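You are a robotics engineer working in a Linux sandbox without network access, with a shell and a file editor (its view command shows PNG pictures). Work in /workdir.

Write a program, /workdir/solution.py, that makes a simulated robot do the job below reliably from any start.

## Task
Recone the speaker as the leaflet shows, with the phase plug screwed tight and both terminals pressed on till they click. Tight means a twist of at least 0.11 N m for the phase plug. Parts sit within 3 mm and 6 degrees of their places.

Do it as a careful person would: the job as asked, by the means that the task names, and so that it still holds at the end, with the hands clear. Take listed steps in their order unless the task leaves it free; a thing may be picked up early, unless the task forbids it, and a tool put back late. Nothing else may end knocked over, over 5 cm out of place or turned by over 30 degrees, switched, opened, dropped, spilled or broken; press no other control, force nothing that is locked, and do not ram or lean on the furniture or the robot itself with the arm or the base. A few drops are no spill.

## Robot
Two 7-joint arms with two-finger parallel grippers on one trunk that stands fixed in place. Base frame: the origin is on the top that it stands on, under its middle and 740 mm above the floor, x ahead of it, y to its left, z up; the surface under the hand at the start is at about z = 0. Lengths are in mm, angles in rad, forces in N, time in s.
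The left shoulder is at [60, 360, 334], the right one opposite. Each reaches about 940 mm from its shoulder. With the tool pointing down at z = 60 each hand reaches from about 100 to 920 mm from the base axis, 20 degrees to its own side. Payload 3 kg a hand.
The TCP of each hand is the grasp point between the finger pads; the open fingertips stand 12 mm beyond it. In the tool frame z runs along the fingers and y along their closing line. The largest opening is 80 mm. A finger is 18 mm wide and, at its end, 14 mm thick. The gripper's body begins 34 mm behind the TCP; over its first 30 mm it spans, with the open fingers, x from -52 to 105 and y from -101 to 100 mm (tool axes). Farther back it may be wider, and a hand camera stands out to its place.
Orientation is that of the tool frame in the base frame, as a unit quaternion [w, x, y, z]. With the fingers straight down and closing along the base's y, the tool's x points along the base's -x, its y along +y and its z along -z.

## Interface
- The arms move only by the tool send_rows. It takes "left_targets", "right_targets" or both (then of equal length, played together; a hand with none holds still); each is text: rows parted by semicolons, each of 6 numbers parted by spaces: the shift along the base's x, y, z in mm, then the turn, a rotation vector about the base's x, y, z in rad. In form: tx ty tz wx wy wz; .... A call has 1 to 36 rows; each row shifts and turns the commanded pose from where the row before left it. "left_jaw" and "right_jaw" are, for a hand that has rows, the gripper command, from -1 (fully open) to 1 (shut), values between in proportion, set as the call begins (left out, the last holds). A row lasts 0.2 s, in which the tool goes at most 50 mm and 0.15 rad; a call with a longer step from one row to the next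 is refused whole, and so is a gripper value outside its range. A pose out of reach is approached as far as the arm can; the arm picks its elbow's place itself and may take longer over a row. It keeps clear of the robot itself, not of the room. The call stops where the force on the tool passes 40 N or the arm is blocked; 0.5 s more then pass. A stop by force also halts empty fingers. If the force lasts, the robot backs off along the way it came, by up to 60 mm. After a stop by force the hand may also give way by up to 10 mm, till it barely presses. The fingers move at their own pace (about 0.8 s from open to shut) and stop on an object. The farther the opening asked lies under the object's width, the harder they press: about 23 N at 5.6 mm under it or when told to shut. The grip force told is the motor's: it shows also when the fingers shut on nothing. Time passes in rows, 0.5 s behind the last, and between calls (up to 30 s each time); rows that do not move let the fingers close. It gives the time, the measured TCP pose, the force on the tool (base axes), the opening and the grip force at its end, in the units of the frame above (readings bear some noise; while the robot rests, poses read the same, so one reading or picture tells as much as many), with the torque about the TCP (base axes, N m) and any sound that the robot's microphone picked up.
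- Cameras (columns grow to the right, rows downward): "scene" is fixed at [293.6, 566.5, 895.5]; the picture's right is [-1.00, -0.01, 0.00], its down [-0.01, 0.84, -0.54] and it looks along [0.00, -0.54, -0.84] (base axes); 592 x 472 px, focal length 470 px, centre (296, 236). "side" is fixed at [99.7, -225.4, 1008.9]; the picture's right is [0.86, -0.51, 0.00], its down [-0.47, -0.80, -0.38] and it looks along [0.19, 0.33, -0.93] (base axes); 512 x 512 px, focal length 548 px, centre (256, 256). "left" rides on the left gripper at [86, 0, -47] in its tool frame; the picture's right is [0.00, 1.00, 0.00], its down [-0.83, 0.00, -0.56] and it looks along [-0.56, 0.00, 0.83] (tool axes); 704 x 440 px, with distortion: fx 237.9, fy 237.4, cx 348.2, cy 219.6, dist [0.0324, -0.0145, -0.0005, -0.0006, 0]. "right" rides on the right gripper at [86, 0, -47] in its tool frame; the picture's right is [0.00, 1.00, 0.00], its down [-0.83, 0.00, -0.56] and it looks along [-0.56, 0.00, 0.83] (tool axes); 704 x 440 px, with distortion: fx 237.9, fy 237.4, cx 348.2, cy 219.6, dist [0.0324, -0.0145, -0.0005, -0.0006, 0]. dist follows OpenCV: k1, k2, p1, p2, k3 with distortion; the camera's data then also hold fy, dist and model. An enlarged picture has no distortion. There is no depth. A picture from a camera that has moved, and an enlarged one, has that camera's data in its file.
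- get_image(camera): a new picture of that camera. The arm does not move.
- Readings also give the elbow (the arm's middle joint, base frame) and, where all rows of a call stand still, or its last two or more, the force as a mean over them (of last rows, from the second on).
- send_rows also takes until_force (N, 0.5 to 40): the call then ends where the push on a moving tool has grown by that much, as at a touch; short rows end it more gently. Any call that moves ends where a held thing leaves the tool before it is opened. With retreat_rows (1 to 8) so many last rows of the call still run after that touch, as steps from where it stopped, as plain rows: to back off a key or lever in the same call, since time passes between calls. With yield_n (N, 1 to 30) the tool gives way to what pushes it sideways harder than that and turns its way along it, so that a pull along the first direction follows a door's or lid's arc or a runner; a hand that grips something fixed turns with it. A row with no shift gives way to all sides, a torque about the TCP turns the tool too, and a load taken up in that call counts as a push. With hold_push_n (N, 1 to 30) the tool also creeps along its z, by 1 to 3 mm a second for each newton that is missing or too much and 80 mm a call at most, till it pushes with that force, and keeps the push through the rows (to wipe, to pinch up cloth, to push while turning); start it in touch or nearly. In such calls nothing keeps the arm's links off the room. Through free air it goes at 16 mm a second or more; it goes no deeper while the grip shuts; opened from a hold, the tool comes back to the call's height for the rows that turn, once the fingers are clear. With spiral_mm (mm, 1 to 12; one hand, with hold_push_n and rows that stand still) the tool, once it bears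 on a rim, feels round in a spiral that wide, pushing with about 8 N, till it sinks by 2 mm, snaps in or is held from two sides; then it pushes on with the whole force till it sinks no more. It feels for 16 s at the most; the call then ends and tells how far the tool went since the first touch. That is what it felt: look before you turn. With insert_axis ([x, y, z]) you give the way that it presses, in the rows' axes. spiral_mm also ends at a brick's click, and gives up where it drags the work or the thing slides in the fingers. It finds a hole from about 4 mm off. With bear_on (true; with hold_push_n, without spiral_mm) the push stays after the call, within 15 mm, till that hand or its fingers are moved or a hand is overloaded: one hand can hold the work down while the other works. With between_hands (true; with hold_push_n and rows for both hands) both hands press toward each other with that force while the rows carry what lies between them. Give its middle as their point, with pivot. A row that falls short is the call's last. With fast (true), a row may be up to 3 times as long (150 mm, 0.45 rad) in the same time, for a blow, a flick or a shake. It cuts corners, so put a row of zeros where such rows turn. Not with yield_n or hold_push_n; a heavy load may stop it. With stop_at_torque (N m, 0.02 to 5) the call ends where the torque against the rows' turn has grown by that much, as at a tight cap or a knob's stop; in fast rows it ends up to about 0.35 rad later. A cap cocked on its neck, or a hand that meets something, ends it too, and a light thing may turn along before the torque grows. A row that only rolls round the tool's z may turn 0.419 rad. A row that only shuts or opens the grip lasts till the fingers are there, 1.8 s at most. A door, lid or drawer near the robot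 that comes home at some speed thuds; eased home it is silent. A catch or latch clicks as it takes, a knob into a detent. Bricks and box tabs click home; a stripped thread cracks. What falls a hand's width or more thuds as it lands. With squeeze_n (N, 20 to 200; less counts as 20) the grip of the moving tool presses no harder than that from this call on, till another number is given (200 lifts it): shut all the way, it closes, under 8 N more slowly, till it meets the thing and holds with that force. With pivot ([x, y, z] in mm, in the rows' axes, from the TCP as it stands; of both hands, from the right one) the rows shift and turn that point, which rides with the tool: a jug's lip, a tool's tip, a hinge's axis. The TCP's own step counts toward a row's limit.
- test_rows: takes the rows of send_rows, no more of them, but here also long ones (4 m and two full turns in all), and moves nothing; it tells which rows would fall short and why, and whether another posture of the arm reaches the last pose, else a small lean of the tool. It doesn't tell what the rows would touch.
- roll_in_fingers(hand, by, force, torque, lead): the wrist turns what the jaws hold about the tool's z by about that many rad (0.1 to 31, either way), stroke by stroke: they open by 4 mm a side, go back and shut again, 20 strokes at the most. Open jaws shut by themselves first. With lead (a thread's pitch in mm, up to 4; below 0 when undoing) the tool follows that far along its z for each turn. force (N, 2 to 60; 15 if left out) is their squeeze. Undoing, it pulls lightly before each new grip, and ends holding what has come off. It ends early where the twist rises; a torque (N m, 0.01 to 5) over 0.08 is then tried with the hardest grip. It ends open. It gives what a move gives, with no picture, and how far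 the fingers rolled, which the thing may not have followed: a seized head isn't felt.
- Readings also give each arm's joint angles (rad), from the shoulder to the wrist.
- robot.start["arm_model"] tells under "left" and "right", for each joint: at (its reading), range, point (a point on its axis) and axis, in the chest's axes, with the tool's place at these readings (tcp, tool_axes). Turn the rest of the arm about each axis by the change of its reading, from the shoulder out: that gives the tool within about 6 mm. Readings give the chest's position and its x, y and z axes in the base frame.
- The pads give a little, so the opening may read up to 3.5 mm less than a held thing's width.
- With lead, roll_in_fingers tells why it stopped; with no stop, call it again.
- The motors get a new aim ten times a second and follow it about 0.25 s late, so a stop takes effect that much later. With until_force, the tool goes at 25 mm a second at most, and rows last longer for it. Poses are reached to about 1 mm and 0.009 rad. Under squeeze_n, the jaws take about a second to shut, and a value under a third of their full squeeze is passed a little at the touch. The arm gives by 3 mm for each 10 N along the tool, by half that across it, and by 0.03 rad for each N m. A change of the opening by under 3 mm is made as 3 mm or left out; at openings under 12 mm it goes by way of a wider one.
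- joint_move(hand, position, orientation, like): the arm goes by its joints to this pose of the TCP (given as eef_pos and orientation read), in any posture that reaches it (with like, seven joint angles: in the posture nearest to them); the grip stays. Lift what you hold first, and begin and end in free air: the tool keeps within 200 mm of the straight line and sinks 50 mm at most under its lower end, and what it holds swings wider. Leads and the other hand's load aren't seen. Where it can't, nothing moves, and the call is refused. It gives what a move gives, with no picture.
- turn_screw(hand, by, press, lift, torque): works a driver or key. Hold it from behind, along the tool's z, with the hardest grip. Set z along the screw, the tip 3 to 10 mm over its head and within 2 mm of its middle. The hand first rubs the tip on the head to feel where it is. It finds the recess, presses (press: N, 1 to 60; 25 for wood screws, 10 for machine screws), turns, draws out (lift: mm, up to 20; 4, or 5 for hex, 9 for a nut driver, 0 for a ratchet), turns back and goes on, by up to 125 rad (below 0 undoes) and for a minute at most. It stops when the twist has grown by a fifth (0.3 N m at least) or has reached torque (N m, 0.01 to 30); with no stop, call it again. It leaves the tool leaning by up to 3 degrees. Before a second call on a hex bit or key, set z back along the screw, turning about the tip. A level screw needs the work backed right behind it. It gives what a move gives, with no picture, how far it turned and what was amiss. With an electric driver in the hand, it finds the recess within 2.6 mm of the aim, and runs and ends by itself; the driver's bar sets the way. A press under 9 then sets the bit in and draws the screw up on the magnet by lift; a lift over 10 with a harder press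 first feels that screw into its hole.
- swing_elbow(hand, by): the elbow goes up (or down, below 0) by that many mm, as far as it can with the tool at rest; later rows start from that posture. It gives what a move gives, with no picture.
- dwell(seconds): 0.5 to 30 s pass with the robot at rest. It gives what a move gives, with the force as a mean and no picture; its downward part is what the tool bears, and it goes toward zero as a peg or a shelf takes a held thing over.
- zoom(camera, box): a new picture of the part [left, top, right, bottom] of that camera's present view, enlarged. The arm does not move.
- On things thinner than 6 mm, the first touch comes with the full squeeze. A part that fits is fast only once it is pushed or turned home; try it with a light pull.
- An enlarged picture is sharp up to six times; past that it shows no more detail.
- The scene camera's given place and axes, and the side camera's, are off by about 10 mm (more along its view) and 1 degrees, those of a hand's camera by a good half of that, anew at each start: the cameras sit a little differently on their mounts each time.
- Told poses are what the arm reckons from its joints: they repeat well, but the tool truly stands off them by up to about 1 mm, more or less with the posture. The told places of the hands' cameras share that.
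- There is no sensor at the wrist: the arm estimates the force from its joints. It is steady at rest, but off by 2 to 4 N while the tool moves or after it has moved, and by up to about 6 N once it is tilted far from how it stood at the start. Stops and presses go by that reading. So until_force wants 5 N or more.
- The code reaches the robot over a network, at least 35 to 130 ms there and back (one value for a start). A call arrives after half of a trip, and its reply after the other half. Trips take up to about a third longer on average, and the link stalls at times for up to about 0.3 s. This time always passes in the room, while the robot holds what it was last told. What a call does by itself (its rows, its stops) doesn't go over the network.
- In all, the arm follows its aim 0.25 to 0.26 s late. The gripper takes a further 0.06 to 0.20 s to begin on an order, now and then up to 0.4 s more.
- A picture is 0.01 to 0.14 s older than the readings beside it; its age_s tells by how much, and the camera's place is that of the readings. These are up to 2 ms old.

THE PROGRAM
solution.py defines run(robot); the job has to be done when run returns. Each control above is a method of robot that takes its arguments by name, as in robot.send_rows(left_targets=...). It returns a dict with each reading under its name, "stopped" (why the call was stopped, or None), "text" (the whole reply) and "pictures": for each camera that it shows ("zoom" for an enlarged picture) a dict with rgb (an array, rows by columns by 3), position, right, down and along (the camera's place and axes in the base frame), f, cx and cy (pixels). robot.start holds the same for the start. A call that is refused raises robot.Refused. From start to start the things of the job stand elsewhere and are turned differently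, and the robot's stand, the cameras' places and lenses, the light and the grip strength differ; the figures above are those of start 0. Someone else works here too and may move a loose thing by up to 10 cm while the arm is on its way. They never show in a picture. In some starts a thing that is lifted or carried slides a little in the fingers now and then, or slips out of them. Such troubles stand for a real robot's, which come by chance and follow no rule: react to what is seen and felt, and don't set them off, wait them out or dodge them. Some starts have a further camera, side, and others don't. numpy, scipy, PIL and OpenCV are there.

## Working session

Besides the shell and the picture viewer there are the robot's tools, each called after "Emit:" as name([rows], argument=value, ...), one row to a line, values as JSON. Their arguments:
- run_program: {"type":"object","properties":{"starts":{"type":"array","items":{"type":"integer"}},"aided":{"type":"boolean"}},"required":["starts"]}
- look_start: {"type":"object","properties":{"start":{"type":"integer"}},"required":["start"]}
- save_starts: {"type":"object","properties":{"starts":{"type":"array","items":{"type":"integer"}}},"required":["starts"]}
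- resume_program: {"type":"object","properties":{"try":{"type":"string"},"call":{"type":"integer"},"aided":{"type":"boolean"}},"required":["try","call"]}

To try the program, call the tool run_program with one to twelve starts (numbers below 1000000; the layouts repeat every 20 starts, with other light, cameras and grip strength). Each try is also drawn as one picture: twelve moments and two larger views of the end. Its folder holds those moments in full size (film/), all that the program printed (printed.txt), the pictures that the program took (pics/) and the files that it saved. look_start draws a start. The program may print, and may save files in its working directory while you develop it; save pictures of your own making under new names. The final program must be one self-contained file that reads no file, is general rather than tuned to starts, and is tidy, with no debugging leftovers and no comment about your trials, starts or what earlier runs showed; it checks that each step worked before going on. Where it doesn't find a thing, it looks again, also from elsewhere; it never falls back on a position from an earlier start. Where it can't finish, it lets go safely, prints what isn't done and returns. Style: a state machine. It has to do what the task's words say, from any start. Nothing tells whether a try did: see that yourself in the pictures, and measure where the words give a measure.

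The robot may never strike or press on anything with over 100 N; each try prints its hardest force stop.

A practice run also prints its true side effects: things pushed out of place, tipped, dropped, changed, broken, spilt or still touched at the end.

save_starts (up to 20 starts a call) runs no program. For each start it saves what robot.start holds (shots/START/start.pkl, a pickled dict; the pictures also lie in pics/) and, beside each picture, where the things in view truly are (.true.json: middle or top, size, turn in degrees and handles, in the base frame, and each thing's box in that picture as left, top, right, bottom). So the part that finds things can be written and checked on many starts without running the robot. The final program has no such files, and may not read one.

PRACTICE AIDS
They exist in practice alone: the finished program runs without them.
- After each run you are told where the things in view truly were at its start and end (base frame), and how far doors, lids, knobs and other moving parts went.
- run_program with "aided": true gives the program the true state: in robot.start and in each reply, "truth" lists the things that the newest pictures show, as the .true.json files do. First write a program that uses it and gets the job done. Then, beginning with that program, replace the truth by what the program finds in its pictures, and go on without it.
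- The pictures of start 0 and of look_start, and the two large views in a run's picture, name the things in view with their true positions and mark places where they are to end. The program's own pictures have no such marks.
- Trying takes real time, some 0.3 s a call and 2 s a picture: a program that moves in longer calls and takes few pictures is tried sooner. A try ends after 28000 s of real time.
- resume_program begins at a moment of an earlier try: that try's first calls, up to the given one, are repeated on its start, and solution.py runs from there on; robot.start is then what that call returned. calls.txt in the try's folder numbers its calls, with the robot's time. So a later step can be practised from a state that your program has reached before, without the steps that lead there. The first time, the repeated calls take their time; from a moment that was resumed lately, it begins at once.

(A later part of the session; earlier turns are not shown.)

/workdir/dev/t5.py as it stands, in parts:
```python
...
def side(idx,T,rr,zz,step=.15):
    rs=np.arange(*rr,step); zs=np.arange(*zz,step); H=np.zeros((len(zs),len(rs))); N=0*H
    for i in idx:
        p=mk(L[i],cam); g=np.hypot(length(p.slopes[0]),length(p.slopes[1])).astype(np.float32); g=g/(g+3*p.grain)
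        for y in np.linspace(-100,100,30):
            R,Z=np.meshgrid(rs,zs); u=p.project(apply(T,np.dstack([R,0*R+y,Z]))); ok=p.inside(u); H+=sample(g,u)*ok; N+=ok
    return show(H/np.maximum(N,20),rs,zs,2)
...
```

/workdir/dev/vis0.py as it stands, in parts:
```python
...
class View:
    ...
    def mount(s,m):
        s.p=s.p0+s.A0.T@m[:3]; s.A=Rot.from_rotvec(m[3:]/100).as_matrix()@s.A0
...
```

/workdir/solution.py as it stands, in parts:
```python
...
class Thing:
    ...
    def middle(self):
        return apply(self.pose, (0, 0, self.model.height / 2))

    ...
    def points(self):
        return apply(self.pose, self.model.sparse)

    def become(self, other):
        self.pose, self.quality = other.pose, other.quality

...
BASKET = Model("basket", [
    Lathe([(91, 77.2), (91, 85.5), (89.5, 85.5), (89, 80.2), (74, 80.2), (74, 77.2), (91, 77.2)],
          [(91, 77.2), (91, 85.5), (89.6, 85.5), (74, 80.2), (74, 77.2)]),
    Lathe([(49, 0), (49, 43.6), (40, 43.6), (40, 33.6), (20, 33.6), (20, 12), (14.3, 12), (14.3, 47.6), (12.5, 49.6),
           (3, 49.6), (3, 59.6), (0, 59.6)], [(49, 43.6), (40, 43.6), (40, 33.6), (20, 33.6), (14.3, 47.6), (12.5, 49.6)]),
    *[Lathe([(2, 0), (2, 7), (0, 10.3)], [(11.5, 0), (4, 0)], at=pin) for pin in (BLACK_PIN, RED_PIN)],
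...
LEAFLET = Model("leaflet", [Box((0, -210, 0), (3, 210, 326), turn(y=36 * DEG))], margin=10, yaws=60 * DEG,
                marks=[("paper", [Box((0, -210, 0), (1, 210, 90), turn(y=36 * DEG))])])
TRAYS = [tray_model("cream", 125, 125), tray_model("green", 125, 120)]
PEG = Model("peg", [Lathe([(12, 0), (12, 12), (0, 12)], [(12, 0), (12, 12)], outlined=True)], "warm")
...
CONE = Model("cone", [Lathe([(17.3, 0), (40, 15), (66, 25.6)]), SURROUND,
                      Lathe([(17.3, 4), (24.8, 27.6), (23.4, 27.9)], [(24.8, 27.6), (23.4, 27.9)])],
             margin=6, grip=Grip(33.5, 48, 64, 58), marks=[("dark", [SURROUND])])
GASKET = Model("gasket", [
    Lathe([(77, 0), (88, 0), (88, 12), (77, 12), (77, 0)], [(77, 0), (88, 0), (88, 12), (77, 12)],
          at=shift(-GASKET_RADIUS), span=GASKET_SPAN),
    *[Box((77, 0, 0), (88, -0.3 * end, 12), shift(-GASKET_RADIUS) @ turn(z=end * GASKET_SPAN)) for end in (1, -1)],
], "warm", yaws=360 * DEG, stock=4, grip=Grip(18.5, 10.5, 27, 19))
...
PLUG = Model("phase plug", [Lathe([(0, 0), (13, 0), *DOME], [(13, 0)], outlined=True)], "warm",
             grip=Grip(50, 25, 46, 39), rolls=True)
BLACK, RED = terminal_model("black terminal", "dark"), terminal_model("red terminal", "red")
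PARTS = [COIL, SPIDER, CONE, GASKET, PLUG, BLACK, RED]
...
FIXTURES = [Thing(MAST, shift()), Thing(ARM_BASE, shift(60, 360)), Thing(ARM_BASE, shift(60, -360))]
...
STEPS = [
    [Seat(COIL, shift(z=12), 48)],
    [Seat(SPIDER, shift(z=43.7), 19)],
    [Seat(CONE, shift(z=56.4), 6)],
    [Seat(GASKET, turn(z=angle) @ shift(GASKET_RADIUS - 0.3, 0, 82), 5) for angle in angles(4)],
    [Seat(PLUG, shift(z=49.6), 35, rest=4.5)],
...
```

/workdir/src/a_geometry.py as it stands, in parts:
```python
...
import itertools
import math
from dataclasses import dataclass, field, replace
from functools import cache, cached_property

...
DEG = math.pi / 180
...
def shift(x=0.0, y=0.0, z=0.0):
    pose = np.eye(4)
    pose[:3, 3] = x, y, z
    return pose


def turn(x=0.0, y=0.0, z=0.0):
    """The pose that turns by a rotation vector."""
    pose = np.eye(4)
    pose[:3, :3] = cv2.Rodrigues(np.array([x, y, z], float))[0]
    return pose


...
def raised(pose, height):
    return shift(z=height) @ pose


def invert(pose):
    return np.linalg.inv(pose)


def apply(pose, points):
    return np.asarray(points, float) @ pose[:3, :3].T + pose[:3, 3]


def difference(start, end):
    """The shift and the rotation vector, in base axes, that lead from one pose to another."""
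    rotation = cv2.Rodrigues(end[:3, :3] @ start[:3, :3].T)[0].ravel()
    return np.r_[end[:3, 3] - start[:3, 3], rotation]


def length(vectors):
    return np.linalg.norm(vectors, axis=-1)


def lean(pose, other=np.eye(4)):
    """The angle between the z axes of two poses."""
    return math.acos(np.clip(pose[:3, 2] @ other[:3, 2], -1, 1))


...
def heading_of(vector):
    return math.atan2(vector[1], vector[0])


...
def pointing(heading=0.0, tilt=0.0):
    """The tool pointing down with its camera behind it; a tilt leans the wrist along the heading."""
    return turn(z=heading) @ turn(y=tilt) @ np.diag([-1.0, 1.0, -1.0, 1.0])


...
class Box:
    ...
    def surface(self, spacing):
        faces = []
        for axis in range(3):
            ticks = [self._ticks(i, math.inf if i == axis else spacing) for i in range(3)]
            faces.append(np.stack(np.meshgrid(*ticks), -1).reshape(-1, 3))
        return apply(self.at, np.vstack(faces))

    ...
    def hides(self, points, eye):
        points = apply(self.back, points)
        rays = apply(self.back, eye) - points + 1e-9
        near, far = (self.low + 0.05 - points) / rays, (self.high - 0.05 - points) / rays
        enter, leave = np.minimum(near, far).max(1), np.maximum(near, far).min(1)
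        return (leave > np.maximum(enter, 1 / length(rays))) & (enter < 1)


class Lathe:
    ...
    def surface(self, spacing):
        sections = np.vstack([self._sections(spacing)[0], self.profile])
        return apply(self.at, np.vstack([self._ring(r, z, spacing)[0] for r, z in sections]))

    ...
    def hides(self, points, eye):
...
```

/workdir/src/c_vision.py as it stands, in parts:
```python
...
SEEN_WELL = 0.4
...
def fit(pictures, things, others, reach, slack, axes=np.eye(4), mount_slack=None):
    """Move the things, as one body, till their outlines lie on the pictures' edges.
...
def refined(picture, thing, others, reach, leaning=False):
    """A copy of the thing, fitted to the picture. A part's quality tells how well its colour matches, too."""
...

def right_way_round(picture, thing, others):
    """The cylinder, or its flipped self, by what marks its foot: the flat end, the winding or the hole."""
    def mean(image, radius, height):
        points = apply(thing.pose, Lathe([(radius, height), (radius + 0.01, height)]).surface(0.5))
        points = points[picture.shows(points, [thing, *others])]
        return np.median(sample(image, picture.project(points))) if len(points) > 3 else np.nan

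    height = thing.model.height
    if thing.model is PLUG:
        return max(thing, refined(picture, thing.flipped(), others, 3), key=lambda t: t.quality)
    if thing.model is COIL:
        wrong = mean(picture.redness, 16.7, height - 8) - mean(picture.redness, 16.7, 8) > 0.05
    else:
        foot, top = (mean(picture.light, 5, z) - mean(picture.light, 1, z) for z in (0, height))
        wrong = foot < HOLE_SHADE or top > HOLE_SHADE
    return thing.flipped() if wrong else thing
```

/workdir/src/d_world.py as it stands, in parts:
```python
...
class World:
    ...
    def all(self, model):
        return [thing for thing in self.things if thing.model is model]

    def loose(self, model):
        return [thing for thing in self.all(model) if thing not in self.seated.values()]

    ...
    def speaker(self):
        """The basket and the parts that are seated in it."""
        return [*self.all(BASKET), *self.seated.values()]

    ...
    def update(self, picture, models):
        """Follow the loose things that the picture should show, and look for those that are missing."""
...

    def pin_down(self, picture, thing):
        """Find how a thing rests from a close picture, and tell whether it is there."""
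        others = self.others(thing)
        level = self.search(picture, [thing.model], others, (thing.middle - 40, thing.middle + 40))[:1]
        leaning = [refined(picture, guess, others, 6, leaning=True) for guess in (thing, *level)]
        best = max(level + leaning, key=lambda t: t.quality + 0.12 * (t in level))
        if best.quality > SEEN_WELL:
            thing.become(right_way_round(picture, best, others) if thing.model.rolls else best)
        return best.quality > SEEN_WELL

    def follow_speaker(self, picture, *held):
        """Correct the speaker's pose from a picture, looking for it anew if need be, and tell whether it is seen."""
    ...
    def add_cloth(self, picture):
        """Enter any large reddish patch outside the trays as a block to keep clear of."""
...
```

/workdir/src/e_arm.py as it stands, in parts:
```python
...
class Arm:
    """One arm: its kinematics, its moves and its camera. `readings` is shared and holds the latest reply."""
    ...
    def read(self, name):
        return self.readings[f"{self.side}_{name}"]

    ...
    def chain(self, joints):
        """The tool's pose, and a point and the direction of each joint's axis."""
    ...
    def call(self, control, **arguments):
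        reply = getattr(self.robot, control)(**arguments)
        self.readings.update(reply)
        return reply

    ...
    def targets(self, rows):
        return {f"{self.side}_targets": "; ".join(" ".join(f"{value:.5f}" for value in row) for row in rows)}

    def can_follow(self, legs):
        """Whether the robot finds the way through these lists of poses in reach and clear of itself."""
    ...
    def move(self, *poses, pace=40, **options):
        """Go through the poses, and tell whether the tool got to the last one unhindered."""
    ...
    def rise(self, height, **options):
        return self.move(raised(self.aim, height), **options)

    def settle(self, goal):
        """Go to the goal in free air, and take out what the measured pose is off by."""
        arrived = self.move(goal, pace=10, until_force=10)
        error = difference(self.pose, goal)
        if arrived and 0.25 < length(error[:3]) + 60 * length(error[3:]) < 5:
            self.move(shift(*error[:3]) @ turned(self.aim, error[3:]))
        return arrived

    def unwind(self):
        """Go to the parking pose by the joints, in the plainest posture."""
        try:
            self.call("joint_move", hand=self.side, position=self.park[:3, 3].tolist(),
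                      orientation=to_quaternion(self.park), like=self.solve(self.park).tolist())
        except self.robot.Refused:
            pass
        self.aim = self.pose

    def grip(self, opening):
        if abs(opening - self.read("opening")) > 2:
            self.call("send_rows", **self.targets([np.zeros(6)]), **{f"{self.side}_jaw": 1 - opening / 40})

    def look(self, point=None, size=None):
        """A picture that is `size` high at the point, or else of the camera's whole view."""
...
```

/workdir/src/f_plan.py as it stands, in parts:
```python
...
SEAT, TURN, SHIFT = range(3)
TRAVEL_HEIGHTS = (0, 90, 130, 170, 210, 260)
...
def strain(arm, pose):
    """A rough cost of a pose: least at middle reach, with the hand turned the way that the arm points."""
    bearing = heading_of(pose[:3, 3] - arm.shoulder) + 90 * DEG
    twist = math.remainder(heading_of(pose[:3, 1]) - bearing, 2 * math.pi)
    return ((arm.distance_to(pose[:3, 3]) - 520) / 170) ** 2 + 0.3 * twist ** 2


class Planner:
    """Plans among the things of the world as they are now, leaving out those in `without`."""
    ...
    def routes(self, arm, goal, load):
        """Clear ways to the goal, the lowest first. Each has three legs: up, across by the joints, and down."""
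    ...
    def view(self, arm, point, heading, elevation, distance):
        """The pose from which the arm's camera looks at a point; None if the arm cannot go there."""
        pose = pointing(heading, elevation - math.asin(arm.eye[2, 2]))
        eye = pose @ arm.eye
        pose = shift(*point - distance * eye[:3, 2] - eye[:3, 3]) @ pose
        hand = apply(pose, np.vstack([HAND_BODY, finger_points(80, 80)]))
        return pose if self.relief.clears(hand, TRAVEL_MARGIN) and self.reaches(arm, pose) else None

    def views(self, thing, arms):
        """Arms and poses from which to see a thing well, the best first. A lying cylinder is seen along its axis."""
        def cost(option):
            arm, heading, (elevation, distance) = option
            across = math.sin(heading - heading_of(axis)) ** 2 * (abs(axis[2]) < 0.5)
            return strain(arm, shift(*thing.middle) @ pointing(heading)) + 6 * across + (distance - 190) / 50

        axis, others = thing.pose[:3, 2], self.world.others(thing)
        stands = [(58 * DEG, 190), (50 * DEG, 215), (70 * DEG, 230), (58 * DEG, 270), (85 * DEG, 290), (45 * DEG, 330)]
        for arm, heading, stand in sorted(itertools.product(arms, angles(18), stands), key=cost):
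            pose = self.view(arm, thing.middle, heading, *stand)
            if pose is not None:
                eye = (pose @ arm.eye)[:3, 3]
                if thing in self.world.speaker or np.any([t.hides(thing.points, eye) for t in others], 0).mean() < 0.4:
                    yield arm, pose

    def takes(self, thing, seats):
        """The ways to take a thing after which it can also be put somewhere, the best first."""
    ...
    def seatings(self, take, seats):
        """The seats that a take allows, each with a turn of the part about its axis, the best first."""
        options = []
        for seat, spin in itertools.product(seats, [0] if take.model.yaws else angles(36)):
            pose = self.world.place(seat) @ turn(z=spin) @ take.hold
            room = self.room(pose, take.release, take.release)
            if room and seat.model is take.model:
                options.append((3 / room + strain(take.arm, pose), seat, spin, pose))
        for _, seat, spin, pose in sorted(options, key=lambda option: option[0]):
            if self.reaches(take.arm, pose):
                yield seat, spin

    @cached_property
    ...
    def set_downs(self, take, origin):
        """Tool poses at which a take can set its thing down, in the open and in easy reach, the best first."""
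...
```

```bash
cd /workdir && cat > src/g_job.py <<'EOF'


# ---------------------------------------------------------------------------------------------
# The job, as a state machine. Each state does one thing, checks it, and returns the next state.
# ---------------------------------------------------------------------------------------------

PARKS = {"right": shift(580, -385, 345) @ pointing(), "left": shift(590, 450, 345) @ pointing()}
OVERVIEWS = {"right": [(330, -110), (300, 40), (400, -200)], "left": [(340, 200), (300, 20), (420, 300)]}
CALIBRATION_VIEWS = [(0, 75), (45, 56), (-45, 56), (100, 80), (-100, 80), (150, 62), (-150, 62)]
LOOKOUTS = [(330, -200), (170, -120), (330, 280), (190, 120), (500, -260), (300, -380), (500, 380), (470, 60)]
HOVER = 45
MOST_ROUNDS = 14
PLUG_TWIST, PLUG_LEAD = 0.2, 1.25
MOST_PRESS = 30


class Job:
    def __init__(self, robot):
        self.readings = dict(robot.start)
        self.arms = [Arm(robot, side, self.readings, park) for side, park in PARKS.items()]
        self.world = World()
        self.seats, self.tries, self.rounds, self.reviews = [], Counter(), 0, 0
        self.part = self.take = self.origin = self.seat = self.spin = None
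        self.catches, self.fastened = 0, False

    @property
    def arm(self):
        return self.take.arm

    @property
    def seat_pose(self):
        """The tool's pose when the held part is in its seat."""
        return self.world.place(self.seat) @ turn(z=self.spin) @ self.take.hold

    # Actions that several states share

    def planner(self, *without):
        return Planner(self.arms, self.world, *without)

    def travel(self, arm, goal, beyond=None, loaded=False):
        """Take the arm to the goal, with the other one parked, if it can also go on to `beyond` from there."""
        for other in self.arms:
            if other is not arm and goal is not arm.park:
                self.park(other)
        load = apply(invert(self.take.hold), self.part.model.sparse) if loaded else np.empty((0, 3))
        for legs in self.planner(*[self.part] * loaded).routes(arm, goal, load):
            if arm.can_follow([*legs, [goal if beyond is None else beyond]]):
                return all(arm.move(*leg) for leg in legs if length(difference(arm.aim, leg[-1])) > 1e-3)
        return False

    def park(self, arm):
        if not arm.parked:
            if not self.travel(arm, arm.park):
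                arm.rise(max(0, TRAVEL_HEIGHTS[-1] - arm.pose[2, 3]))
            arm.unwind()

    def go_to_see(self, thing, arms=None, distance=190):
        """Bring a camera to where it sees the thing well, and return its arm."""
        for arm, pose in itertools.islice(self.planner().views(thing, arms or self.arms, distance), 12):
            arm.grip(80)
            if self.travel(arm, pose):
                return arm
        return None

    def sight_speaker(self, arms=None):
        """Look at the whole speaker and correct its pose; return the picture if it is seen."""
        for distance in (200, 290):
            basket = self.world.speaker[0]
            arm = self.go_to_see(basket, arms, distance)
            if arm:
                picture = arm.look(basket.middle, 1.2 * distance)
                if self.world.follow_speaker(picture) or self.world.follow_speaker(arm.look()):
                    return picture
        return None

    def calibrate(self, arm):
        """Learn how the arm's camera truly sits, from views of the basket."""
        basket, pictures = self.world.speaker[0], []
        basket.pose = raised(basket.pose, -basket.pose[2, 3])
        for heading, elevation in CALIBRATION_VIEWS:
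            pose = self.planner().view(arm, basket.middle, heading * DEG, elevation * DEG, 230)
            if pose is not None and len(pictures) < 5 and self.travel(arm, pose):
                pictures.append(arm.look(basket.middle, 250))
                fit(pictures, [basket], [], 12, [10, 10, 0.3, 0, 0, 0.1], mount_slack=[8] * 3 + [0.015] * 3)
        arm.camera.calibrated = len(pictures) >= 3 and SEEN_WELL < fit(
            pictures, [basket], [], 3, [3, 3, 1, 0.002, 0.002, 0.02], mount_slack=[3] * 3 + [0.01] * 3)
        return arm.camera.calibrated

    def sees_part(self):
        """Look at the loose part from where the hand is, and correct its pose."""
        part = self.part
        found = refined(self.arm.look(part.middle, 2 * part.model.reach + 30), part, self.world.others(part), 4)
        if found.quality > SEEN_WELL:
            part.become(found)
        return found.quality > SEEN_WELL

    def grips_part(self):
        return abs(self.arm.read("opening") - self.take.width) < 3.5

    def measure_hold(self, picture=None):
        """Find how the part lies in the fingers, and tell whether it is still there."""
        part, arm = self.part, self.arm
        part.pose = arm.pose @ invert(self.take.hold)
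        if not self.grips_part():
            return False
        picture = picture or arm.look(part.middle, 2 * part.model.reach + 30)
        part.become(fitted_in_hand(picture, part, self.world.others(part), arm.pose))
        self.take.hold = invert(part.pose) @ arm.pose
        return True

    def let_go(self):
        self.arm.grip(self.take.release)
        self.arm.rise(HOVER, pace=10, until_force=10)

    # States

    def survey(self):
        """Find the basket, calibrate both cameras on it, and find everything else."""
        world, pictures = self.world, []
        for arm in self.arms:
            arm.move(shift(min(arm.pose[0, 3], arm.park[0, 3]), arm.pose[1, 3], arm.park[2, 3]) @ pointing())
        for arm in self.arms:
            for spot in OVERVIEWS[arm.side]:
                if not arm.camera.calibrated and self.travel(arm, shift(*spot, 270) @ pointing(0, 30 * DEG)):
                    arm.camera.mount = np.eye(4)
                    pictures.append(arm.look())
                    world.complete(pictures[-1], [BASKET, LEAFLET])
                    if world.speaker and not self.calibrate(arm):
                        world.things.remove(world.speaker[0])
            if not arm.camera.calibrated:
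                return self.give_up
        world.things = [*FIXTURES, *world.speaker]
        for picture in pictures:
            world.update(picture, [LEAFLET])
            world.update(picture, TRAYS)
        world.add_cloth(pictures[-1])
        for picture in pictures:
            world.update(picture, [*PARTS, PEG])
        return self.choose

    def choose(self):
        """Choose a part for the first step that is not done."""
        empty = ([seat for seat in step if seat not in self.world.seated] for step in STEPS)
        self.seats, self.take = next(filter(None, empty), []), None
        if not self.seats:
            return self.review
        self.rounds += 1
        if self.rounds > MOST_ROUNDS:
            return self.give_up
        parts = [part for seat in self.seats for part in self.world.loose(seat.model)]
        if not parts:
            return self.search
        self.part = min(parts, key=lambda part: self.tries[part])
        self.tries[self.part] += 1
        return self.inspect

    def search(self):
        """Look for a missing part, first where the last one was and then all over the bench."""
        spots = LOOKOUTS if self.part is None else [self.part.middle[:2], *LOOKOUTS]
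        for spot in spots:
            arm = self.go_to_see(Thing(PEG, shift(*spot)), distance=(290, 215)[self.rounds % 2])
            if arm:
                picture = arm.look()
                self.world.complete(picture, [LEAFLET, *TRAYS])
                self.world.update(picture, PARTS)
                if any(self.world.loose(seat.model) for seat in self.seats):
                    return self.choose
        self.rounds += MOST_ROUNDS // 3
        return self.choose

    def inspect(self):
        """See the part and its neighbours from near by."""
        part, arm = self.part, self.go_to_see(self.part)
        if arm:
            self.world.update(arm.look(), [*PARTS, PEG])
            if self.world.pin_down(arm.look(part.middle, 2 * part.model.reach + 40), part):
                return self.approach
        self.world.things.remove(part)
        return self.choose

    def approach(self):
        """Bring an open hand over the part. The cone will hide the basket, so that hand looks at the basket first."""
        part, sighted = self.part, None
        for take in itertools.islice(self.planner(part).takes(part, self.seats), 30):
            if part.model is CONE and take.arm is not sighted:
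                sighted = take.arm
                self.sight_speaker([take.arm])
            take.arm.grip(take.opening)
            grasp = part.pose @ take.hold
            if self.travel(take.arm, raised(grasp, HOVER), grasp):
                self.take = take
                return self.pick
        return self.choose

    def pick(self):
        """Go down over the part, shut the fingers on it and lift it."""
        arm, take, part = self.arm, self.take, self.part
        before = part.middle
        if not self.sees_part() or length(part.middle - before) > 6:
            return self.choose
        self.origin = part.pose
        if arm.move(part.pose @ take.hold, pace=5, until_force=8) and self.sees_part():
            arm.grip(0)
            if self.grips_part() and arm.rise(8, pace=2, until_force=10) and arm.rise(HOVER, pace=15):
                if self.measure_hold():
                    return self.carry if take.purpose == SEAT else self.set_down
        return self.release

    def set_down(self):
        """Set the held part down on a free place, or back where it was."""
        arm, take, part = self.arm, self.take, self.part
        poses = [self.origin @ take.hold]
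        if take.purpose != SEAT:
            poses = itertools.chain(itertools.islice(self.planner(part).set_downs(take, self.origin[:3, 3]), 12), poses)
        for pose in poses:
            planned = Thing(part.model, pose @ invert(take.hold)).points[:, 2].min()
            arrived = self.travel(arm, raised(pose, 30), pose, loaded=True)
            if not self.measure_hold():
                break
            if arrived:
                arm.move(raised(arm.aim, planned - part.points[:, 2].min() - 1.5), pace=3, until_force=5)
                part.pose = arm.pose @ invert(take.hold)
                self.tries[part] = 0
                break
        return self.release

    def release(self):
        """Open the hand and take it up from a part that is not seated."""
        self.let_go()
        return self.choose

    def carry(self):
        """Bring the held part over a seat."""
        self.catches, self.fastened = 0, False
        for self.seat, self.spin in itertools.islice(self.planner(self.part).seatings(self.take, self.seats), 12):
            if self.travel(self.arm, raised(self.seat_pose, self.seat.entry + 14), self.seat_pose, loaded=True):
                return self.align
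            if not self.grips_part():
                return self.release
        return self.set_down

    def align(self):
        """Line the held part up with its seat, by pictures that show both."""
        arm, part, seat = self.arm, self.part, self.seat
        for height in (8, 3, 3, 3):
            held = Thing(part.model, arm.pose @ invert(self.take.hold))
            picture = arm.look(held.pose[:3, 3], 2 * part.model.reach + 70)
            if not self.measure_hold(picture):
                return self.release
            before = self.seat_pose
            if part.model is not CONE and not self.world.follow_speaker(picture):
                return self.set_down
            if length((self.seat_pose - before)[:3, 3]) > 8:
                return self.carry
            goal = raised(self.seat_pose, seat.entry + height)
            if length((goal - arm.pose)[:2, 3]) < 0.25 and abs(goal - arm.pose)[2, 3] < 1:
                break
            arm.settle(goal)
        return self.insert

    def insert(self):
        """Lower the part till it touches; if that is too soon, it has caught on something."""
        arm, seat = self.arm, self.seat

        def way_left():
            return arm.pose[2, 3] - self.seat_pose[2, 3] - seat.rest

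        arm.rise(-way_left() - 1.5, pace=2, until_force=6)
        if way_left() > 2 and self.catches:
            arm.feel_in()
        if not self.grips_part():
            return self.release
        if way_left() > 2:
            self.catches += 1
            arm.rise(seat.entry + 8 - seat.rest - way_left(), pace=5)
            return self.align if self.catches < 3 else self.set_down
        return {PLUG: self.screw, BLACK: self.press, RED: self.press}.get(seat.model, self.check)

    def screw(self):
        """Turn the plug down its thread till the twist is reached."""
        for _ in range(3):
            reply = self.arm.call("roll_in_fingers", hand=self.arm.side, by=31, force=20, torque=PLUG_TWIST, lead=PLUG_LEAD)
            self.arm.aim = self.arm.pose
            self.fastened = "rose to the torque asked for" in reply["text"]
            if self.fastened or "hold nothing" in reply["text"]:
                break
        return self.check

    def press(self):
        """Press the terminal on, a little at a time, till it clicks."""
        arm = self.arm
        for _ in range(14):
            self.fastened = "heard: snap" in self.readings["text"]
            if self.fastened or arm.read("force")[2] > MOST_PRESS:
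                break
            arm.rise(-1)
        arm.move(raised(arm.aim, (arm.pose - arm.aim)[2, 3]), pace=2)
        return self.check

    def check(self):
        """Let go of the part, and see whether it sits in its place."""
        part, seat, world = self.part, self.seat, self.world
        part.pose = world.place(seat) @ turn(z=self.spin)
        self.let_go()
        picture = self.arm.look(part.middle, 2 * part.model.reach + 70)
        world.follow_speaker(picture)
        if world.sits(picture, part, seat) and (self.fastened or not seat.rest):
            world.seated[seat], self.rounds = part, 0
        return self.choose

    def review(self):
        """See that the gaskets and the terminals are still in their places."""
        self.reviews += 1
        picture = self.sight_speaker()
        for seat, part in list(self.world.seated.items()):
            if picture and seat.model is GASKET and not self.world.sits(picture, part, seat):
                del self.world.seated[seat]
        if len(self.world.seated) == sum(map(len, STEPS)):
            return self.finish
        return self.choose if self.reviews < 3 else self.give_up

    def give_up(self):
        undone = [seat.model.name for step in STEPS for seat in step if seat not in self.world.seated]
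        print("Not done:", ", ".join(undone))
        return self.finish

    def finish(self):
        for arm in self.arms:
            self.park(arm)


def run(robot):
    job = Job(robot)
    state = job.survey
    while state:
        state = state()
EOF
python3 - <<'EOF'
def sub(path, old, new):
    s=open(path).read(); assert s.count(old)==1,(path,old,s.count(old)); open(path,'w').write(s.replace(old,new))
sub('src/a_geometry.py','import math\n','import math\nfrom collections import Counter\n')
sub('src/c_vision.py','def right_way_round(','''def fitted_in_hand(picture, thing, others, tool):
    """A copy of a held thing, fitted to the picture: as the fingers took it, or else as it has slid in them."""
    firm, slid = Thing(thing.model, thing.pose), Thing(thing.model, thing.pose)
    fit([picture], [firm], others, 3, [2, 0.5, 0.4, 0.005, 0.02, 0.03], tool)
    fit([picture], [slid], others, 8, [5, 0.5, 5, 0.01, 0.2, 0.03], tool)
    return slid if slid.quality > firm.quality + 0.05 else firm


def right_way_round(''')
sub('src/d_world.py','    def pin_down(self','''    def complete(self, picture, models):
        """Look for those of the models that have not been found yet."""
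        for model in models:
            if not self.all(model):
                self.update(picture, [model])

    def sits(self, picture, part, seat):
        """Correct a part's pose from a picture, and tell whether it sits in its place."""
        others, place = self.others(part), self.place(seat)
        level, leaning = Thing(part.model, part.pose), Thing(part.model, part.pose)
        fit([picture], [level], others, 3, [2, 2, 0.3, 0, 0, 0.03])
        fit([picture], [leaning], others, 6, [3, 3, 4, 0.08, 0.08, 0.08])
        part.become(leaning if leaning.quality > level.quality + 0.05 else level)
        turned_by = length(difference(place, part.pose)[3:]) if part.model.yaws else lean(place, part.pose)
        return part.quality > SEEN_WELL and length(part.middle - Thing(part.model, place).middle) < 2.5 and turned_by < 5 * DEG

    def pin_down(self''')
sub('src/e_arm.py','    def unwind(self):','''    def feel_in(self):
        """Bear down lightly and feel round till what is held sinks in."""
        self.call("send_rows", **self.targets([np.zeros(6)] * 3), hold_push_n=8, spiral_mm=3, insert_axis=[0, 0, -1])
        self.aim = self.pose

    def unwind(self):''')
f='src/f_plan.py'
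sub(f,'def views(self, thing, arms):','def views(self, thing, arms, wanted):')
sub(f,'(distance - 190) / 50','abs(distance - wanted) / 30')
sub(f,'''            pose = self.world.place(seat) @ turn(z=spin) @ take.hold
            room = self.room(pose, take.release, take.release)
            if room and seat.model is take.model:
                options.append((3 / room + strain(take.arm, pose), seat, spin, pose))
''','''            pose = self.world.place(seat) @ turn(z=spin) @ take.hold
            room = seat.model is take.model and self.room(pose, take.release, take.release)
            if room:
                mouth = raised(self.world.place(seat), seat.entry)[None, :3, 3]
                eye = (raised(pose, seat.entry) @ take.arm.eye)[:3, 3]
                hidden = any(thing.hides(mouth, eye)[0] for thing in self.world.speaker)
                options.append((3 / room + 3 * hidden + strain(take.arm, pose), seat, spin, pose))
''')
EOF
cat > dev/hooks.py <<'EOF'


# ======================= development hooks =======================
import pickle, time, traceback, re
np.set_printoptions(precision=1, suppress=True, linewidth=250)
_log = open('dev.log', 'w'); _snaps = []; _J = [None]; _ncalls = [0]
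def LOG(*a):
    _log.write(' '.join(str(x) for x in a) + '\n'); _log.flush()
def _d(p): return '(%.1f %.1f %.1f h%.0f t%.0f)' % (*p[:3, 3], (heading_of(p[:3, 1]) / DEG - 90 + 180) % 360 - 180, math.degrees(math.asin(np.clip(p[2, 0], -1, 1))))
def _truth(thing):
    T = [t for t in _J[0].readings.get('truth', []) if 'centre' in t and thing.model.name in t['name']]
    if not T: return ''
    p = apply(thing.pose, thing.model.surface); loc = (thing.model.surface.min(0) + thing.model.surface.max(0)) / 2
    c = apply(thing.pose, loc); t = min(T, key=lambda t: length(c - t['centre']))
    return 'err%s tilt%s' % (c - t['centre'], t.get('tilt'))
def _t(t): return '%s%s z%s q%.2f %s' % (t.model.name[:7], t.middle, np.round(t.pose[:3, 2] * 100).astype(int), t.quality, _truth(t))
def _wrap(cls, name, after):
    f = getattr(cls, name)
    def g(self, *a, **k):
        r = f(self, *a, **k); after(self, r, *a, **k); return r
    g.__name__ = name
    setattr(cls, name, g)
def _call(self, r, control, **k):
    _ncalls[0] += 1
    extra = [l for l in r['text'].split('\n') if not l.startswith(('t:', 'left_', 'right_', 'chest', 'left joints', 'right joints', 'stops so far', 'hardest press', 'truth', 'age_s'))]
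    if control != 'zoom' and (extra or r['stopped']):
        LOG('    !', control, _d(self.pose), 'F', self.read('force'), 'op', self.read('opening'), r['stopped'], [e[:150].replace("the force on the tool changed by as much as was asked; the commanded pose now lies on the row's line, as far along as the tool got", 'touch') for e in extra])
_wrap(Arm, 'call', _call)
def _look(self, pic, *a, **k):
    j = _J[0]
    _snaps.append(dict(state=_state[0], side=self.side, t=j.readings['t'], told=pic.told, focal=pic.focal, centre=pic.centre, rgb=cv2.imencode('.png', pic.rgb.astype(np.uint8))[1], mount=self.camera.mount.copy(), cast=self.camera.cast, cal=self.camera.calibrated,
        tool=self.pose, opening=self.read('opening'), things=[(t.model.name, t.pose.copy(), t.quality, t in j.world.seated.values(), t is j.part) for t in j.world.things], truth=j.readings.get('truth')))
    LOG('    pic', len(_snaps) - 1, self.side[0], _d(self.pose))
_wrap(Arm, 'look', _look)
_tr = Arm.can_follow
def _cf(self, legs):
    real = self.robot.test_rows; box = []
    class R:
        Refused = self.robot.Refused
        def test_rows(s, **k):
            r = real(**k); box.append(r['text']); return r
    rob, self.robot = self.robot, R()
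    try: ok = _tr(self, legs)
    finally: self.robot = rob
    if not ok: LOG('    test fails', self.side[0], _d(legs[1][-1]), _d(legs[-1][-1]), len(legs[1]), re.sub(r'\s+', ' ', box[0])[:170] if box else 'refused')
    return ok
Arm.can_follow = _cf
_wrap(Job, 'travel', lambda s, r, arm, goal, *a, **k: r or LOG('    no travel', arm.side[0], _d(goal)))
_wrap(Job, 'calibrate', lambda s, r, arm: LOG('  calibrated', arm.side, r, difference(np.eye(4), arm.camera.mount) * [1, 1, 1, 1e3, 1e3, 1e3], _t(s.world.speaker[0])))
_wrap(Job, 'sees_part', lambda s, r: LOG('  sees', r, _t(s.part)))
_wrap(Job, 'measure_hold', lambda s, r, *a: LOG('  hold', r, 'op', s.arm.read('opening'), apply(invert(s.arm.pose), s.part.middle), 'lean %.1f' % (lean(s.part.pose) / DEG), _t(s.part)))
_wrap(World, 'follow_speaker', lambda s, r, *a: LOG('  speaker', r, s.speaker[0].pose[:3, 3], 'yaw %.2f q%.2f' % (heading_of(s.speaker[0].pose[:3, 0]) / DEG, s.speaker[0].quality)))
_wrap(World, 'pin_down', lambda s, r, p, t: LOG('  pin', r, _t(t)))
_wrap(World, 'sits', lambda s, r, p, t, seat: LOG('  sits', r, t.middle - Thing(t.model, s.place(seat)).middle, _t(t)))
_state = ['']
def run(robot):
    job = _J[0] = Job(robot)
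    state = job.survey
    try:
        while state:
            name = _state[0] = state.__name__
            if name != 'choose': LOG('%s t=%.0f cpu=%.0f' % (name.upper(), job.readings['t'], time.process_time()), job.part.model.name if job.part else '', ('%s %s w%.0f o%.0f' % ('STX'[job.take.purpose], job.arm.side, job.take.width, job.take.opening)) if name == 'pick' else '')
            state = state()
            if name == 'survey':
                for t in job.world.things[3:]: LOG('   ', _t(t))
            if name in ('insert', 'screw', 'press'):
                LOG('  left %.1f' % (job.arm.pose[2, 3] - job.seat_pose[2, 3]), 'F', job.arm.read('force'), job.fastened)
    except Exception:
        LOG(traceback.format_exc()); print('crash')
    finally:
        pickle.dump(_snaps, open('snaps.pkl', 'wb'))
EOF
cat > dev/build.sh <<'EOF'
#!/bin/bash
cd /workdir; cat src/*.py > solution.py; [ "$1" != final ] && cat dev/hooks.py >> solution.py; python3 -m py_compile solution.py && wc -l solution.py
EOF
chmod +x dev/build.sh; dev/build.sh; python3 -m pyflakes solution.py 2>/dev/null | head
```

```text
1615 solution.py
```

Emit:
run_program(starts=[6], aided=true)

```text
start 6: the program ran to its end; ended at 1009 s after 697 calls; force stops 0; side effects: none; picture: runs/020_start6/film.png
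truly, at the start (base frame, mm): voice coil middle [260.0, 228.0, 30.0], turned -90.0 degrees; yellow spider middle [405.0, -110.0, 11.0], turned -88.0 degrees; paper cone middle [367.0, 328.0, 20.0], turned -90.0 degrees; cork gasket middle [437.0, -225.0, 11.0], turned -88.0 degrees; cork gasket middle [383.0, -227.0, 11.0], turned -88.0 degrees; cork gasket middle [329.0, -229.0, 11.0], turned -88.0 degrees; cork gasket middle [275.0, -231.0, 11.0], turned -88.0 degrees; phase plug middle [253.0, 298.0, 36.0], turned -90.0 degrees; red terminal middle [157.0, -116.0, 8.0], turned -16.0 degrees; black terminal middle [134.0, -210.0, 8.0], turned -123.0 degrees; recone leaflet middle [602.0, 43.0, 133.0], turned -88.0 degrees; green parts tray middle [345.0, 310.0, 9.0], turned -90.0 degrees; cream parts tray middle [347.0, -174.0, 7.0], turned -88.0 degrees; red grille cloth middle [436.0, 557.0, 21.0], its own corners [[453.0, 646.0, 1.0], [517.0, 549.0, 1.0], [337.0, 503.0, 1.0], [368.0, 551.0, 37.0]], 23% lying open; speaker basket middle [340.0, 65.0, 43.0], turned -90.0 degrees
truly, at the end (base frame, mm): voice coil middle [357.0, 65.0, 37.0], turned -112.0 degrees; yellow spider middle [356.0, 66.0, 50.0], turned -89.0 degrees; paper cone middle [358.0, 65.0, 71.0], turned -91.0 degrees; cork gasket middle [430.0, 65.0, 88.0], turned -91.0 degrees; cork gasket middle [357.0, -8.0, 88.0], turned 179.0 degrees; cork gasket middle [285.0, 66.0, 88.0], turned 90.0 degrees; cork gasket middle [359.0, 137.0, 88.0], turned -1.0 degrees; phase plug middle [358.0, 65.0, 82.0], turned -146.0 degrees; red terminal middle [354.0, -126.0, 15.0], turned -98.0 degrees; black terminal middle [291.0, -206.0, 13.0], turned -90.0 degrees; red grille cloth middle [436.0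, 557.0, 21.0], its own corners [[453.0, 646.0, 1.0], [517.0, 549.0, 1.0], [337.0, 503.0, 1.0], [368.0, 551.0, 37.0]], 23% lying open; green parts tray middle [345.0, 310.0, 9.0], turned -90.0 degrees
Not done: black terminal, red terminal
```

```bash
cd /workdir && wc -l runs/020_start6/dev.log && head -150 runs/020_start6/dev.log | cut -c1-200
```

```text
662 runs/020_start6/dev.log
SURVEY t=0 cpu=0  
    pic 0 r (330.5 -109.4 270.2 h0 t30)
    pic 1 r (367.4 64.0 192.3 h0 t19)
    pic 2 r (328.9 33.1 186.5 h45 t0)
    pic 3 r (327.4 96.4 186.0 h-45 t0)
    pic 4 r (354.5 83.5 192.1 h100 t24)
    pic 5 r (382.5 50.8 190.4 h150 t6)
  calibrated right True [ 2.9 -0.9  1.4 12.3 -8.   3.6] basket[357.8  65.1  43.3] z[  0   0 100] q0.62 err[1.3 0.1 0.3] tilt0
    no travel r (580.0 -385.0 345.0 h0 t0)
    pic 6 l (339.6 199.9 270.2 h-0 t30)
    pic 7 l (364.4 64.3 193.0 h-0 t19)
    pic 8 l (327.5 31.8 186.5 h45 t0)
    pic 9 l (325.9 95.6 186.5 h-45 t-0)
    pic 10 l (353.2 46.5 191.4 h-100 t24)
    pic 11 l (381.0 52.1 191.2 h150 t6)
  calibrated left True [ 3.1  1.5 -4.5  2.7  0.7  3.3] basket[356.5  65.3  43.1] z[  0   0 100] q0.66 err[0.  0.4 0.1] tilt0
    basket[356.5  65.3  43.1] z[  0   0 100] q0.66 err[0.  0.4 0.1] tilt0
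    leaflet[510.7  43.5 131.9] z[  0   0 100] q0.65 err[ 5.7  3.7 -2. ] tilt0
    cream t[ 345.1 -174.7    8.5] z[  0   0 100] q0.62 
    green t[347.6 308.8   5.6] z[  0   0 100] q0.53 
    cloth[424. 540.  35.] z[  0   0 100] q0.00 
    spider[ 403.8 -111.3   10.7] z[  0   0 100] q0.79 err[-1.2 -1.3 -0.3] tilt0
    cone[367.2 327.9  19.3] z[  0   0 100] q0.74 err[ 0.2 -0.1 -0.7] tilt0
    phase p[252.8 299.   36.3] z[  0   0 100] q0.45 err[-0.2  1.   0.3] tilt0
    voice c[261.4 237.4  21.6] z[ -6 100   0] q0.67 err[ 1.4  9.4 -8.4] tilt0
    black t[ 133.2 -206.8    7.6] z[-89  46   0] q0.56 err[-0.8  3.2 -0.4] tilt90
    gasket[ 445.7 -225.8   11. ] z[  0   0 100] q0.67 err[-1.5 -1.1  0. ] tilt0
    red ter[ 154.6 -117.1    7.5] z[29 96  0] q0.75 err[-2.4 -1.1 -0.5] tilt90
    gasket[ 391.6 -227.9   11. ] z[  0   0 100] q0.68 err[-1.6 -1.2  0. ] tilt0
    gasket[ 337.4 -229.9   11. ] z[  0   0 100] q0.67 err[-1.8 -1.2  0. ] tilt0
    gasket[ 283.2 -231.7   11.1] z[  0   0 100] q0.71 err[-2.  -1.   0.1] tilt0
INSPECT t=67 cpu=11 voice coil 
    no travel l (590.0 450.0 345.0 h0 t0)
    pic 12 r (264.4 220.3 132.8 h100 t2)
    pic 13 r (264.4 220.3 132.8 h100 t2)
  pin True voice c[260.8 228.2  30.7] z[  0   0 100] q0.83 err[0.8 0.2 0.7] tilt0
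APPROACH t=87 cpu=13 voice coil 
PICK t=93 cpu=14 voice coil S right w32 o56
    pic 14 r (260.7 228.8 97.2 h75 t-0)
  sees True voice c[260.6 227.7  31. ] z[  0   0 100] q0.86 err[ 0.6 -0.3  1. ] tilt0
    pic 15 r (260.9 228.2 53.0 h75 t-0)
  sees True voice c[260.4 227.7  30.8] z[  0   0 100] q0.77 err[ 0.4 -0.3  0.8] tilt0
    pic 16 r (261.4 227.3 106.2 h75 t-0)
  hold True op 31.8 [ 0.6 -0.3 21.6] lean 1.5 voice c[261.5 226.7  84.6] z[  3   0 100] q0.77 err[ 0.5 -0.3  0.6] tilt2
CARRY t=100 cpu=14 voice coil 
ALIGN t=104 cpu=14 voice coil 
    pic 17 r (357.1 66.6 120.5 h55 t-0)
  hold True op 31.8 [ 0.2  0.2 21.7] lean 0.0 voice c[357.3  66.3  98.8] z[  0   0 100] q0.74 err[0.3 0.3 0.8] tilt0
  speaker True [357.1  65.2   0.8] yaw -0.16 q0.75
    pic 18 r (357.4 65.7 115.9 h55 t-0)
  hold True op 31.8 [ 0.3 -0.2 21.7] lean 0.1 voice c[357.9  65.1  94.2] z[  0   0 100] q0.73 err[-0.1  0.1  1.2] tilt0
  speaker True [357.5  65.1   0.6] yaw -0.16 q0.73
    pic 19 r (357.5 65.7 109.8 h55 t-0)
  hold True op 31.8 [ 0.1 -0.4 21.6] lean 0.1 voice c[358.3  65.1  88.3] z[  0   0 100] q0.70 err[0.3 0.1 1.3] tilt0
  speaker True [357.7  65.1   0.6] yaw -0.16 q0.73
    pic 20 r (357.5 65.7 109.9 h55 t-0)
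  hold True op 31.8 [ 0.2 -0.5 21.6] lean 0.1 voice c[358.3  65.   88.3] z[  0   0 100] q0.71 err[0.3 0.  0.3] tilt0
  speaker True [357.7  65.    0.6] yaw -0.16 q0.75
INSERT t=111 cpu=15 voice coil 
  left 0.2 F [-1.4, -1.6, 2.5] False
CHECK t=117 cpu=15 voice coil 
    pic 21 r (357.0 65.6 103.6 h55 t-0)
  speaker True [357.6  65.1   0.6] yaw -0.17 q0.66
  sits True [0.4 0.4 0.1] voice c[358.   65.5  37.7] z[  0   0 100] q0.86 err[-0.  -0.5  0.7] tilt0
INSPECT t=121 cpu=15 spider 
    no travel r (580.0 -385.0 345.0 h0 t0)
    no travel l (395.2 -97.0 122.1 h-60 t2)
    no travel l (390.8 -100.8 122.1 h-40 t2)
    no travel l (400.6 -94.9 122.1 h-80 t2)
    no travel l (388.0 -105.9 122.1 h-20 t2)
    pic 22 r (388.9 -123.8 121.3 h40 t2)
    pic 23 r (388.9 -123.8 121.3 h40 t2)
  pin True spider[ 405.7 -110.2   11.4] z[  0   0 100] q0.78 err[ 0.7 -0.2  0.4] tilt0
APPROACH t=131 cpu=17 spider 
    no travel r (580.0 -385.0 345.0 h0 t0)
    no travel l (405.7 -110.2 68.2 h-30 t-0)
PICK t=144 cpu=18 spider S right w40 o60
    pic 24 r (406.1 -111.1 68.2 h60 t0)
  sees True spider[ 405.6 -110.1   11.7] z[  0   0 100] q0.78 err[ 0.6 -0.1  0.7] tilt0
    pic 25 r (406.4 -111.0 23.0 h60 t0)
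  sees True spider[ 405.4 -110.    11.6] z[  0   0 100] q0.81 err[ 0.4 -0.   0.6] tilt0
    pic 26 r (406.4 -111.3 75.9 h60 t0)
  hold True op 39.6 [-0.4 -0.9 11. ] lean 0.7 spider[ 407.4 -111.4   64.9] z[ -1   0 100] q0.64 err[ 1.4 -0.4  0.9] tilt1
CARRY t=151 cpu=18 spider 
ALIGN t=157 cpu=18 spider 
    pic 27 r (357.7 65.0 93.9 h60 t0)
  hold True op 39.6 [-0.5 -0.9 11. ] lean 0.1 spider[358.6  65.   82.9] z[  0   0 100] q0.74 err[ 0.6 -0.   0.9] tilt0
  speaker True [357.8  64.8   0.5] yaw -0.12 q0.68
    pic 28 r (358.1 65.4 87.5 h60 t0)
  hold True op 39.6 [-0.7 -0.7 10.8] lean 0.0 spider[358.9  65.7  76.7] z[  0   0 100] q0.73 err[ 0.9 -0.3  0.7] tilt0
  speaker True [357.6  65.3   0.7] yaw -0.13 q0.66
    pic 29 r (357.9 65.2 82.2 h60 t0)
  hold True op 39.6 [-0.3 -0.6 10.8] lean 0.1 spider[358.5  65.2  71.4] z[  0   0 100] q0.74 err[0.5 0.2 1.4] tilt0
  speaker True [357.7  65.2   0.8] yaw -0.14 q0.63
    pic 30 r (357.7 65.0 83.3 h60 t0)
  hold True op 39.6 [-0.6 -0.8 10.9] lean 0.1 spider[358.6  65.2  72.3] z[  0   0 100] q0.74 err[0.6 0.2 1.3] tilt0
  speaker True [357.7  65.2   0.6] yaw -0.11 q0.63
INSERT t=164 cpu=19 spider 
    ! send_rows (357.4 65.5 61.5 h60 t0) F [0.6, -1.0, 1.2] op 39.6 stopped in row 12 (right hand): the force on the tool changed by as much as was asked; the commanded pose now lies on the row's line
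  left 0.6 F [0.6, -1.0, 1.2] False
CHECK t=167 cpu=19 spider 
    pic 31 r (356.8 64.7 106.4 h60 t0)
  speaker True [357.4  65.1   0.5] yaw -0.08 q0.50
  sits True [-1.3  0.6  0.7] spider[356.4  66.   50.5] z[  0   0 100] q0.79 err[0.4 0.  0.5] tilt0
INSPECT t=171 cpu=19 cone 
    pic 32 r (360.3 311.5 130.1 h60 t2)
    pic 33 r (360.3 311.5 130.1 h60 t2)
  pin True cone[367.7 327.8  20.1] z[  0   0 100] q0.88 err[ 0.7 -0.2  0.1] tilt0
APPROACH t=178 cpu=20 cone 
    pic 34 r (349.1 48.7 153.3 h60 t2)
  speaker True [357.3  65.1   0.5] yaw -0.11 q0.62
PICK t=189 cpu=21 cone S right w48 o64
    pic 35 r (368.5 326.8 84.2 h60 t0)
  sees True cone[367.7 328.1  20.4] z[  0   0 100] q0.88 err[0.7 0.1 0.4] tilt0
    pic 36 r (369.1 326.2 39.4 h60 t0)
  sees True cone[367.7 328.1  20.1] z[  0   0 100] q0.84 err[0.7 0.1 0.1] tilt0
    pic 37 r (368.7 326.5 92.1 h60 t0)
  hold True op 48.4 [-1.  -0.4 19.2] lean 0.2 cone[369.6 327.1  72.9] z[  0   0 100] q0.85 err[0.6 0.1 0.9] tilt0
CARRY t=197 cpu=21 cone 
ALIGN t=203 cpu=21 cone 
    pic 38 r (357.8 64.0 110.5 h60 t0)
  hold True op 48.4 [-1.2 -0.7 18.8] lean 0.2 cone[359.1  64.5  91.7] z[  0   0 100] q0.80 err[1.1 0.5 0.7] tilt0
    pic 39 r (356.4 65.6 103.9 h60 t0)
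  hold True op 48.4 [-0.7 -0.7 18.9] lean 0.2 cone[357.5  65.7  85. ] z[  0   0 100] q0.80 err[0.5 0.7 1. ] tilt0
    pic 40 r (356.3 65.7 99.4 h60 t0)
  hold True op 48.4 [-0.9 -0.5 18.4] lean 0.1 cone[357.3  66.1  81. ] z[  0   0 100] q0.77 err[1.3 0.1 1. ] tilt0
    pic 41 r (357.1 65.2 99.1 h60 t0)
  hold True op 48.4 [-0.9 -1.  18.5] lean 0.3 cone[358.5  65.4  80.6] z[  0   0 100] q0.77 err[0.5 0.4 0.6] tilt0
INSERT t=209 cpu=22 cone 
    ! send_rows (356.4 65.8 90.4 h59 t0) F [-0.3, -0.6, 2.0] op 48.4 stopped in row 6 (right hand): the force on the tool changed by as much as was asked; the commanded pose now lies on the row's line
  left 0.5 F [-0.3, -0.6, 2.0] False
CHECK t=212 cpu=22 cone 
    pic 42 r (356.1 64.7 135.3 h59 t0)
  speaker True [357.6  65.2   1.1] yaw -0.16 q0.52
  sits True [-0.3  0.8 -0.2] cone[357.7  66.4  71.7] z[  0   0 100] q0.72 err[0.7 0.4 0.7] tilt0
INSPECT t=215 cpu=22 gasket 
    pic 43 r (432.0 -232.6 121.4 h20 t2)
    pic 44 r (432.0 -232.6 121.4 h20 t2)
  pin True gasket[ 447.5 -224.4   11.4] z[  0   0 100] q0.84 err[0.3 0.2 0.4] tilt0
APPROACH t=219 cpu=23 gasket 
    no travel r (580.0 -385.0 345.0 h0 t0)
    no travel l (436.5 -186.0 68.9 h-60 t0)
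PICK t=230 cpu=24 gasket S right w10 o19
    pic 45 r (438.7 -262.0 68.8 h64 t0)
  sees True gasket[ 447.8 -224.5   11.7] z[  0   0 100] q0.75 err[0.6 0.2 0.7] tilt0
    pic 46 r (439.0 -262.6 24.1 h64 t-0)
  sees True gasket[ 447.3 -224.8   11.7] z[  0   0 100] q0.79 err[ 0.1 -0.2  0.7] tilt0
    pic 47 r (438.3 -263.0 77.2 h64 t-0)
  hold True op 10.4 [-38.8   8.2  11.8] lean 0.2 gasket[ 448.3 -224.6   65.4] z[  0   0 100] q0.62 err[0.1 0.2 0.4] tilt0
CARRY t=236 cpu=24 gasket 
```

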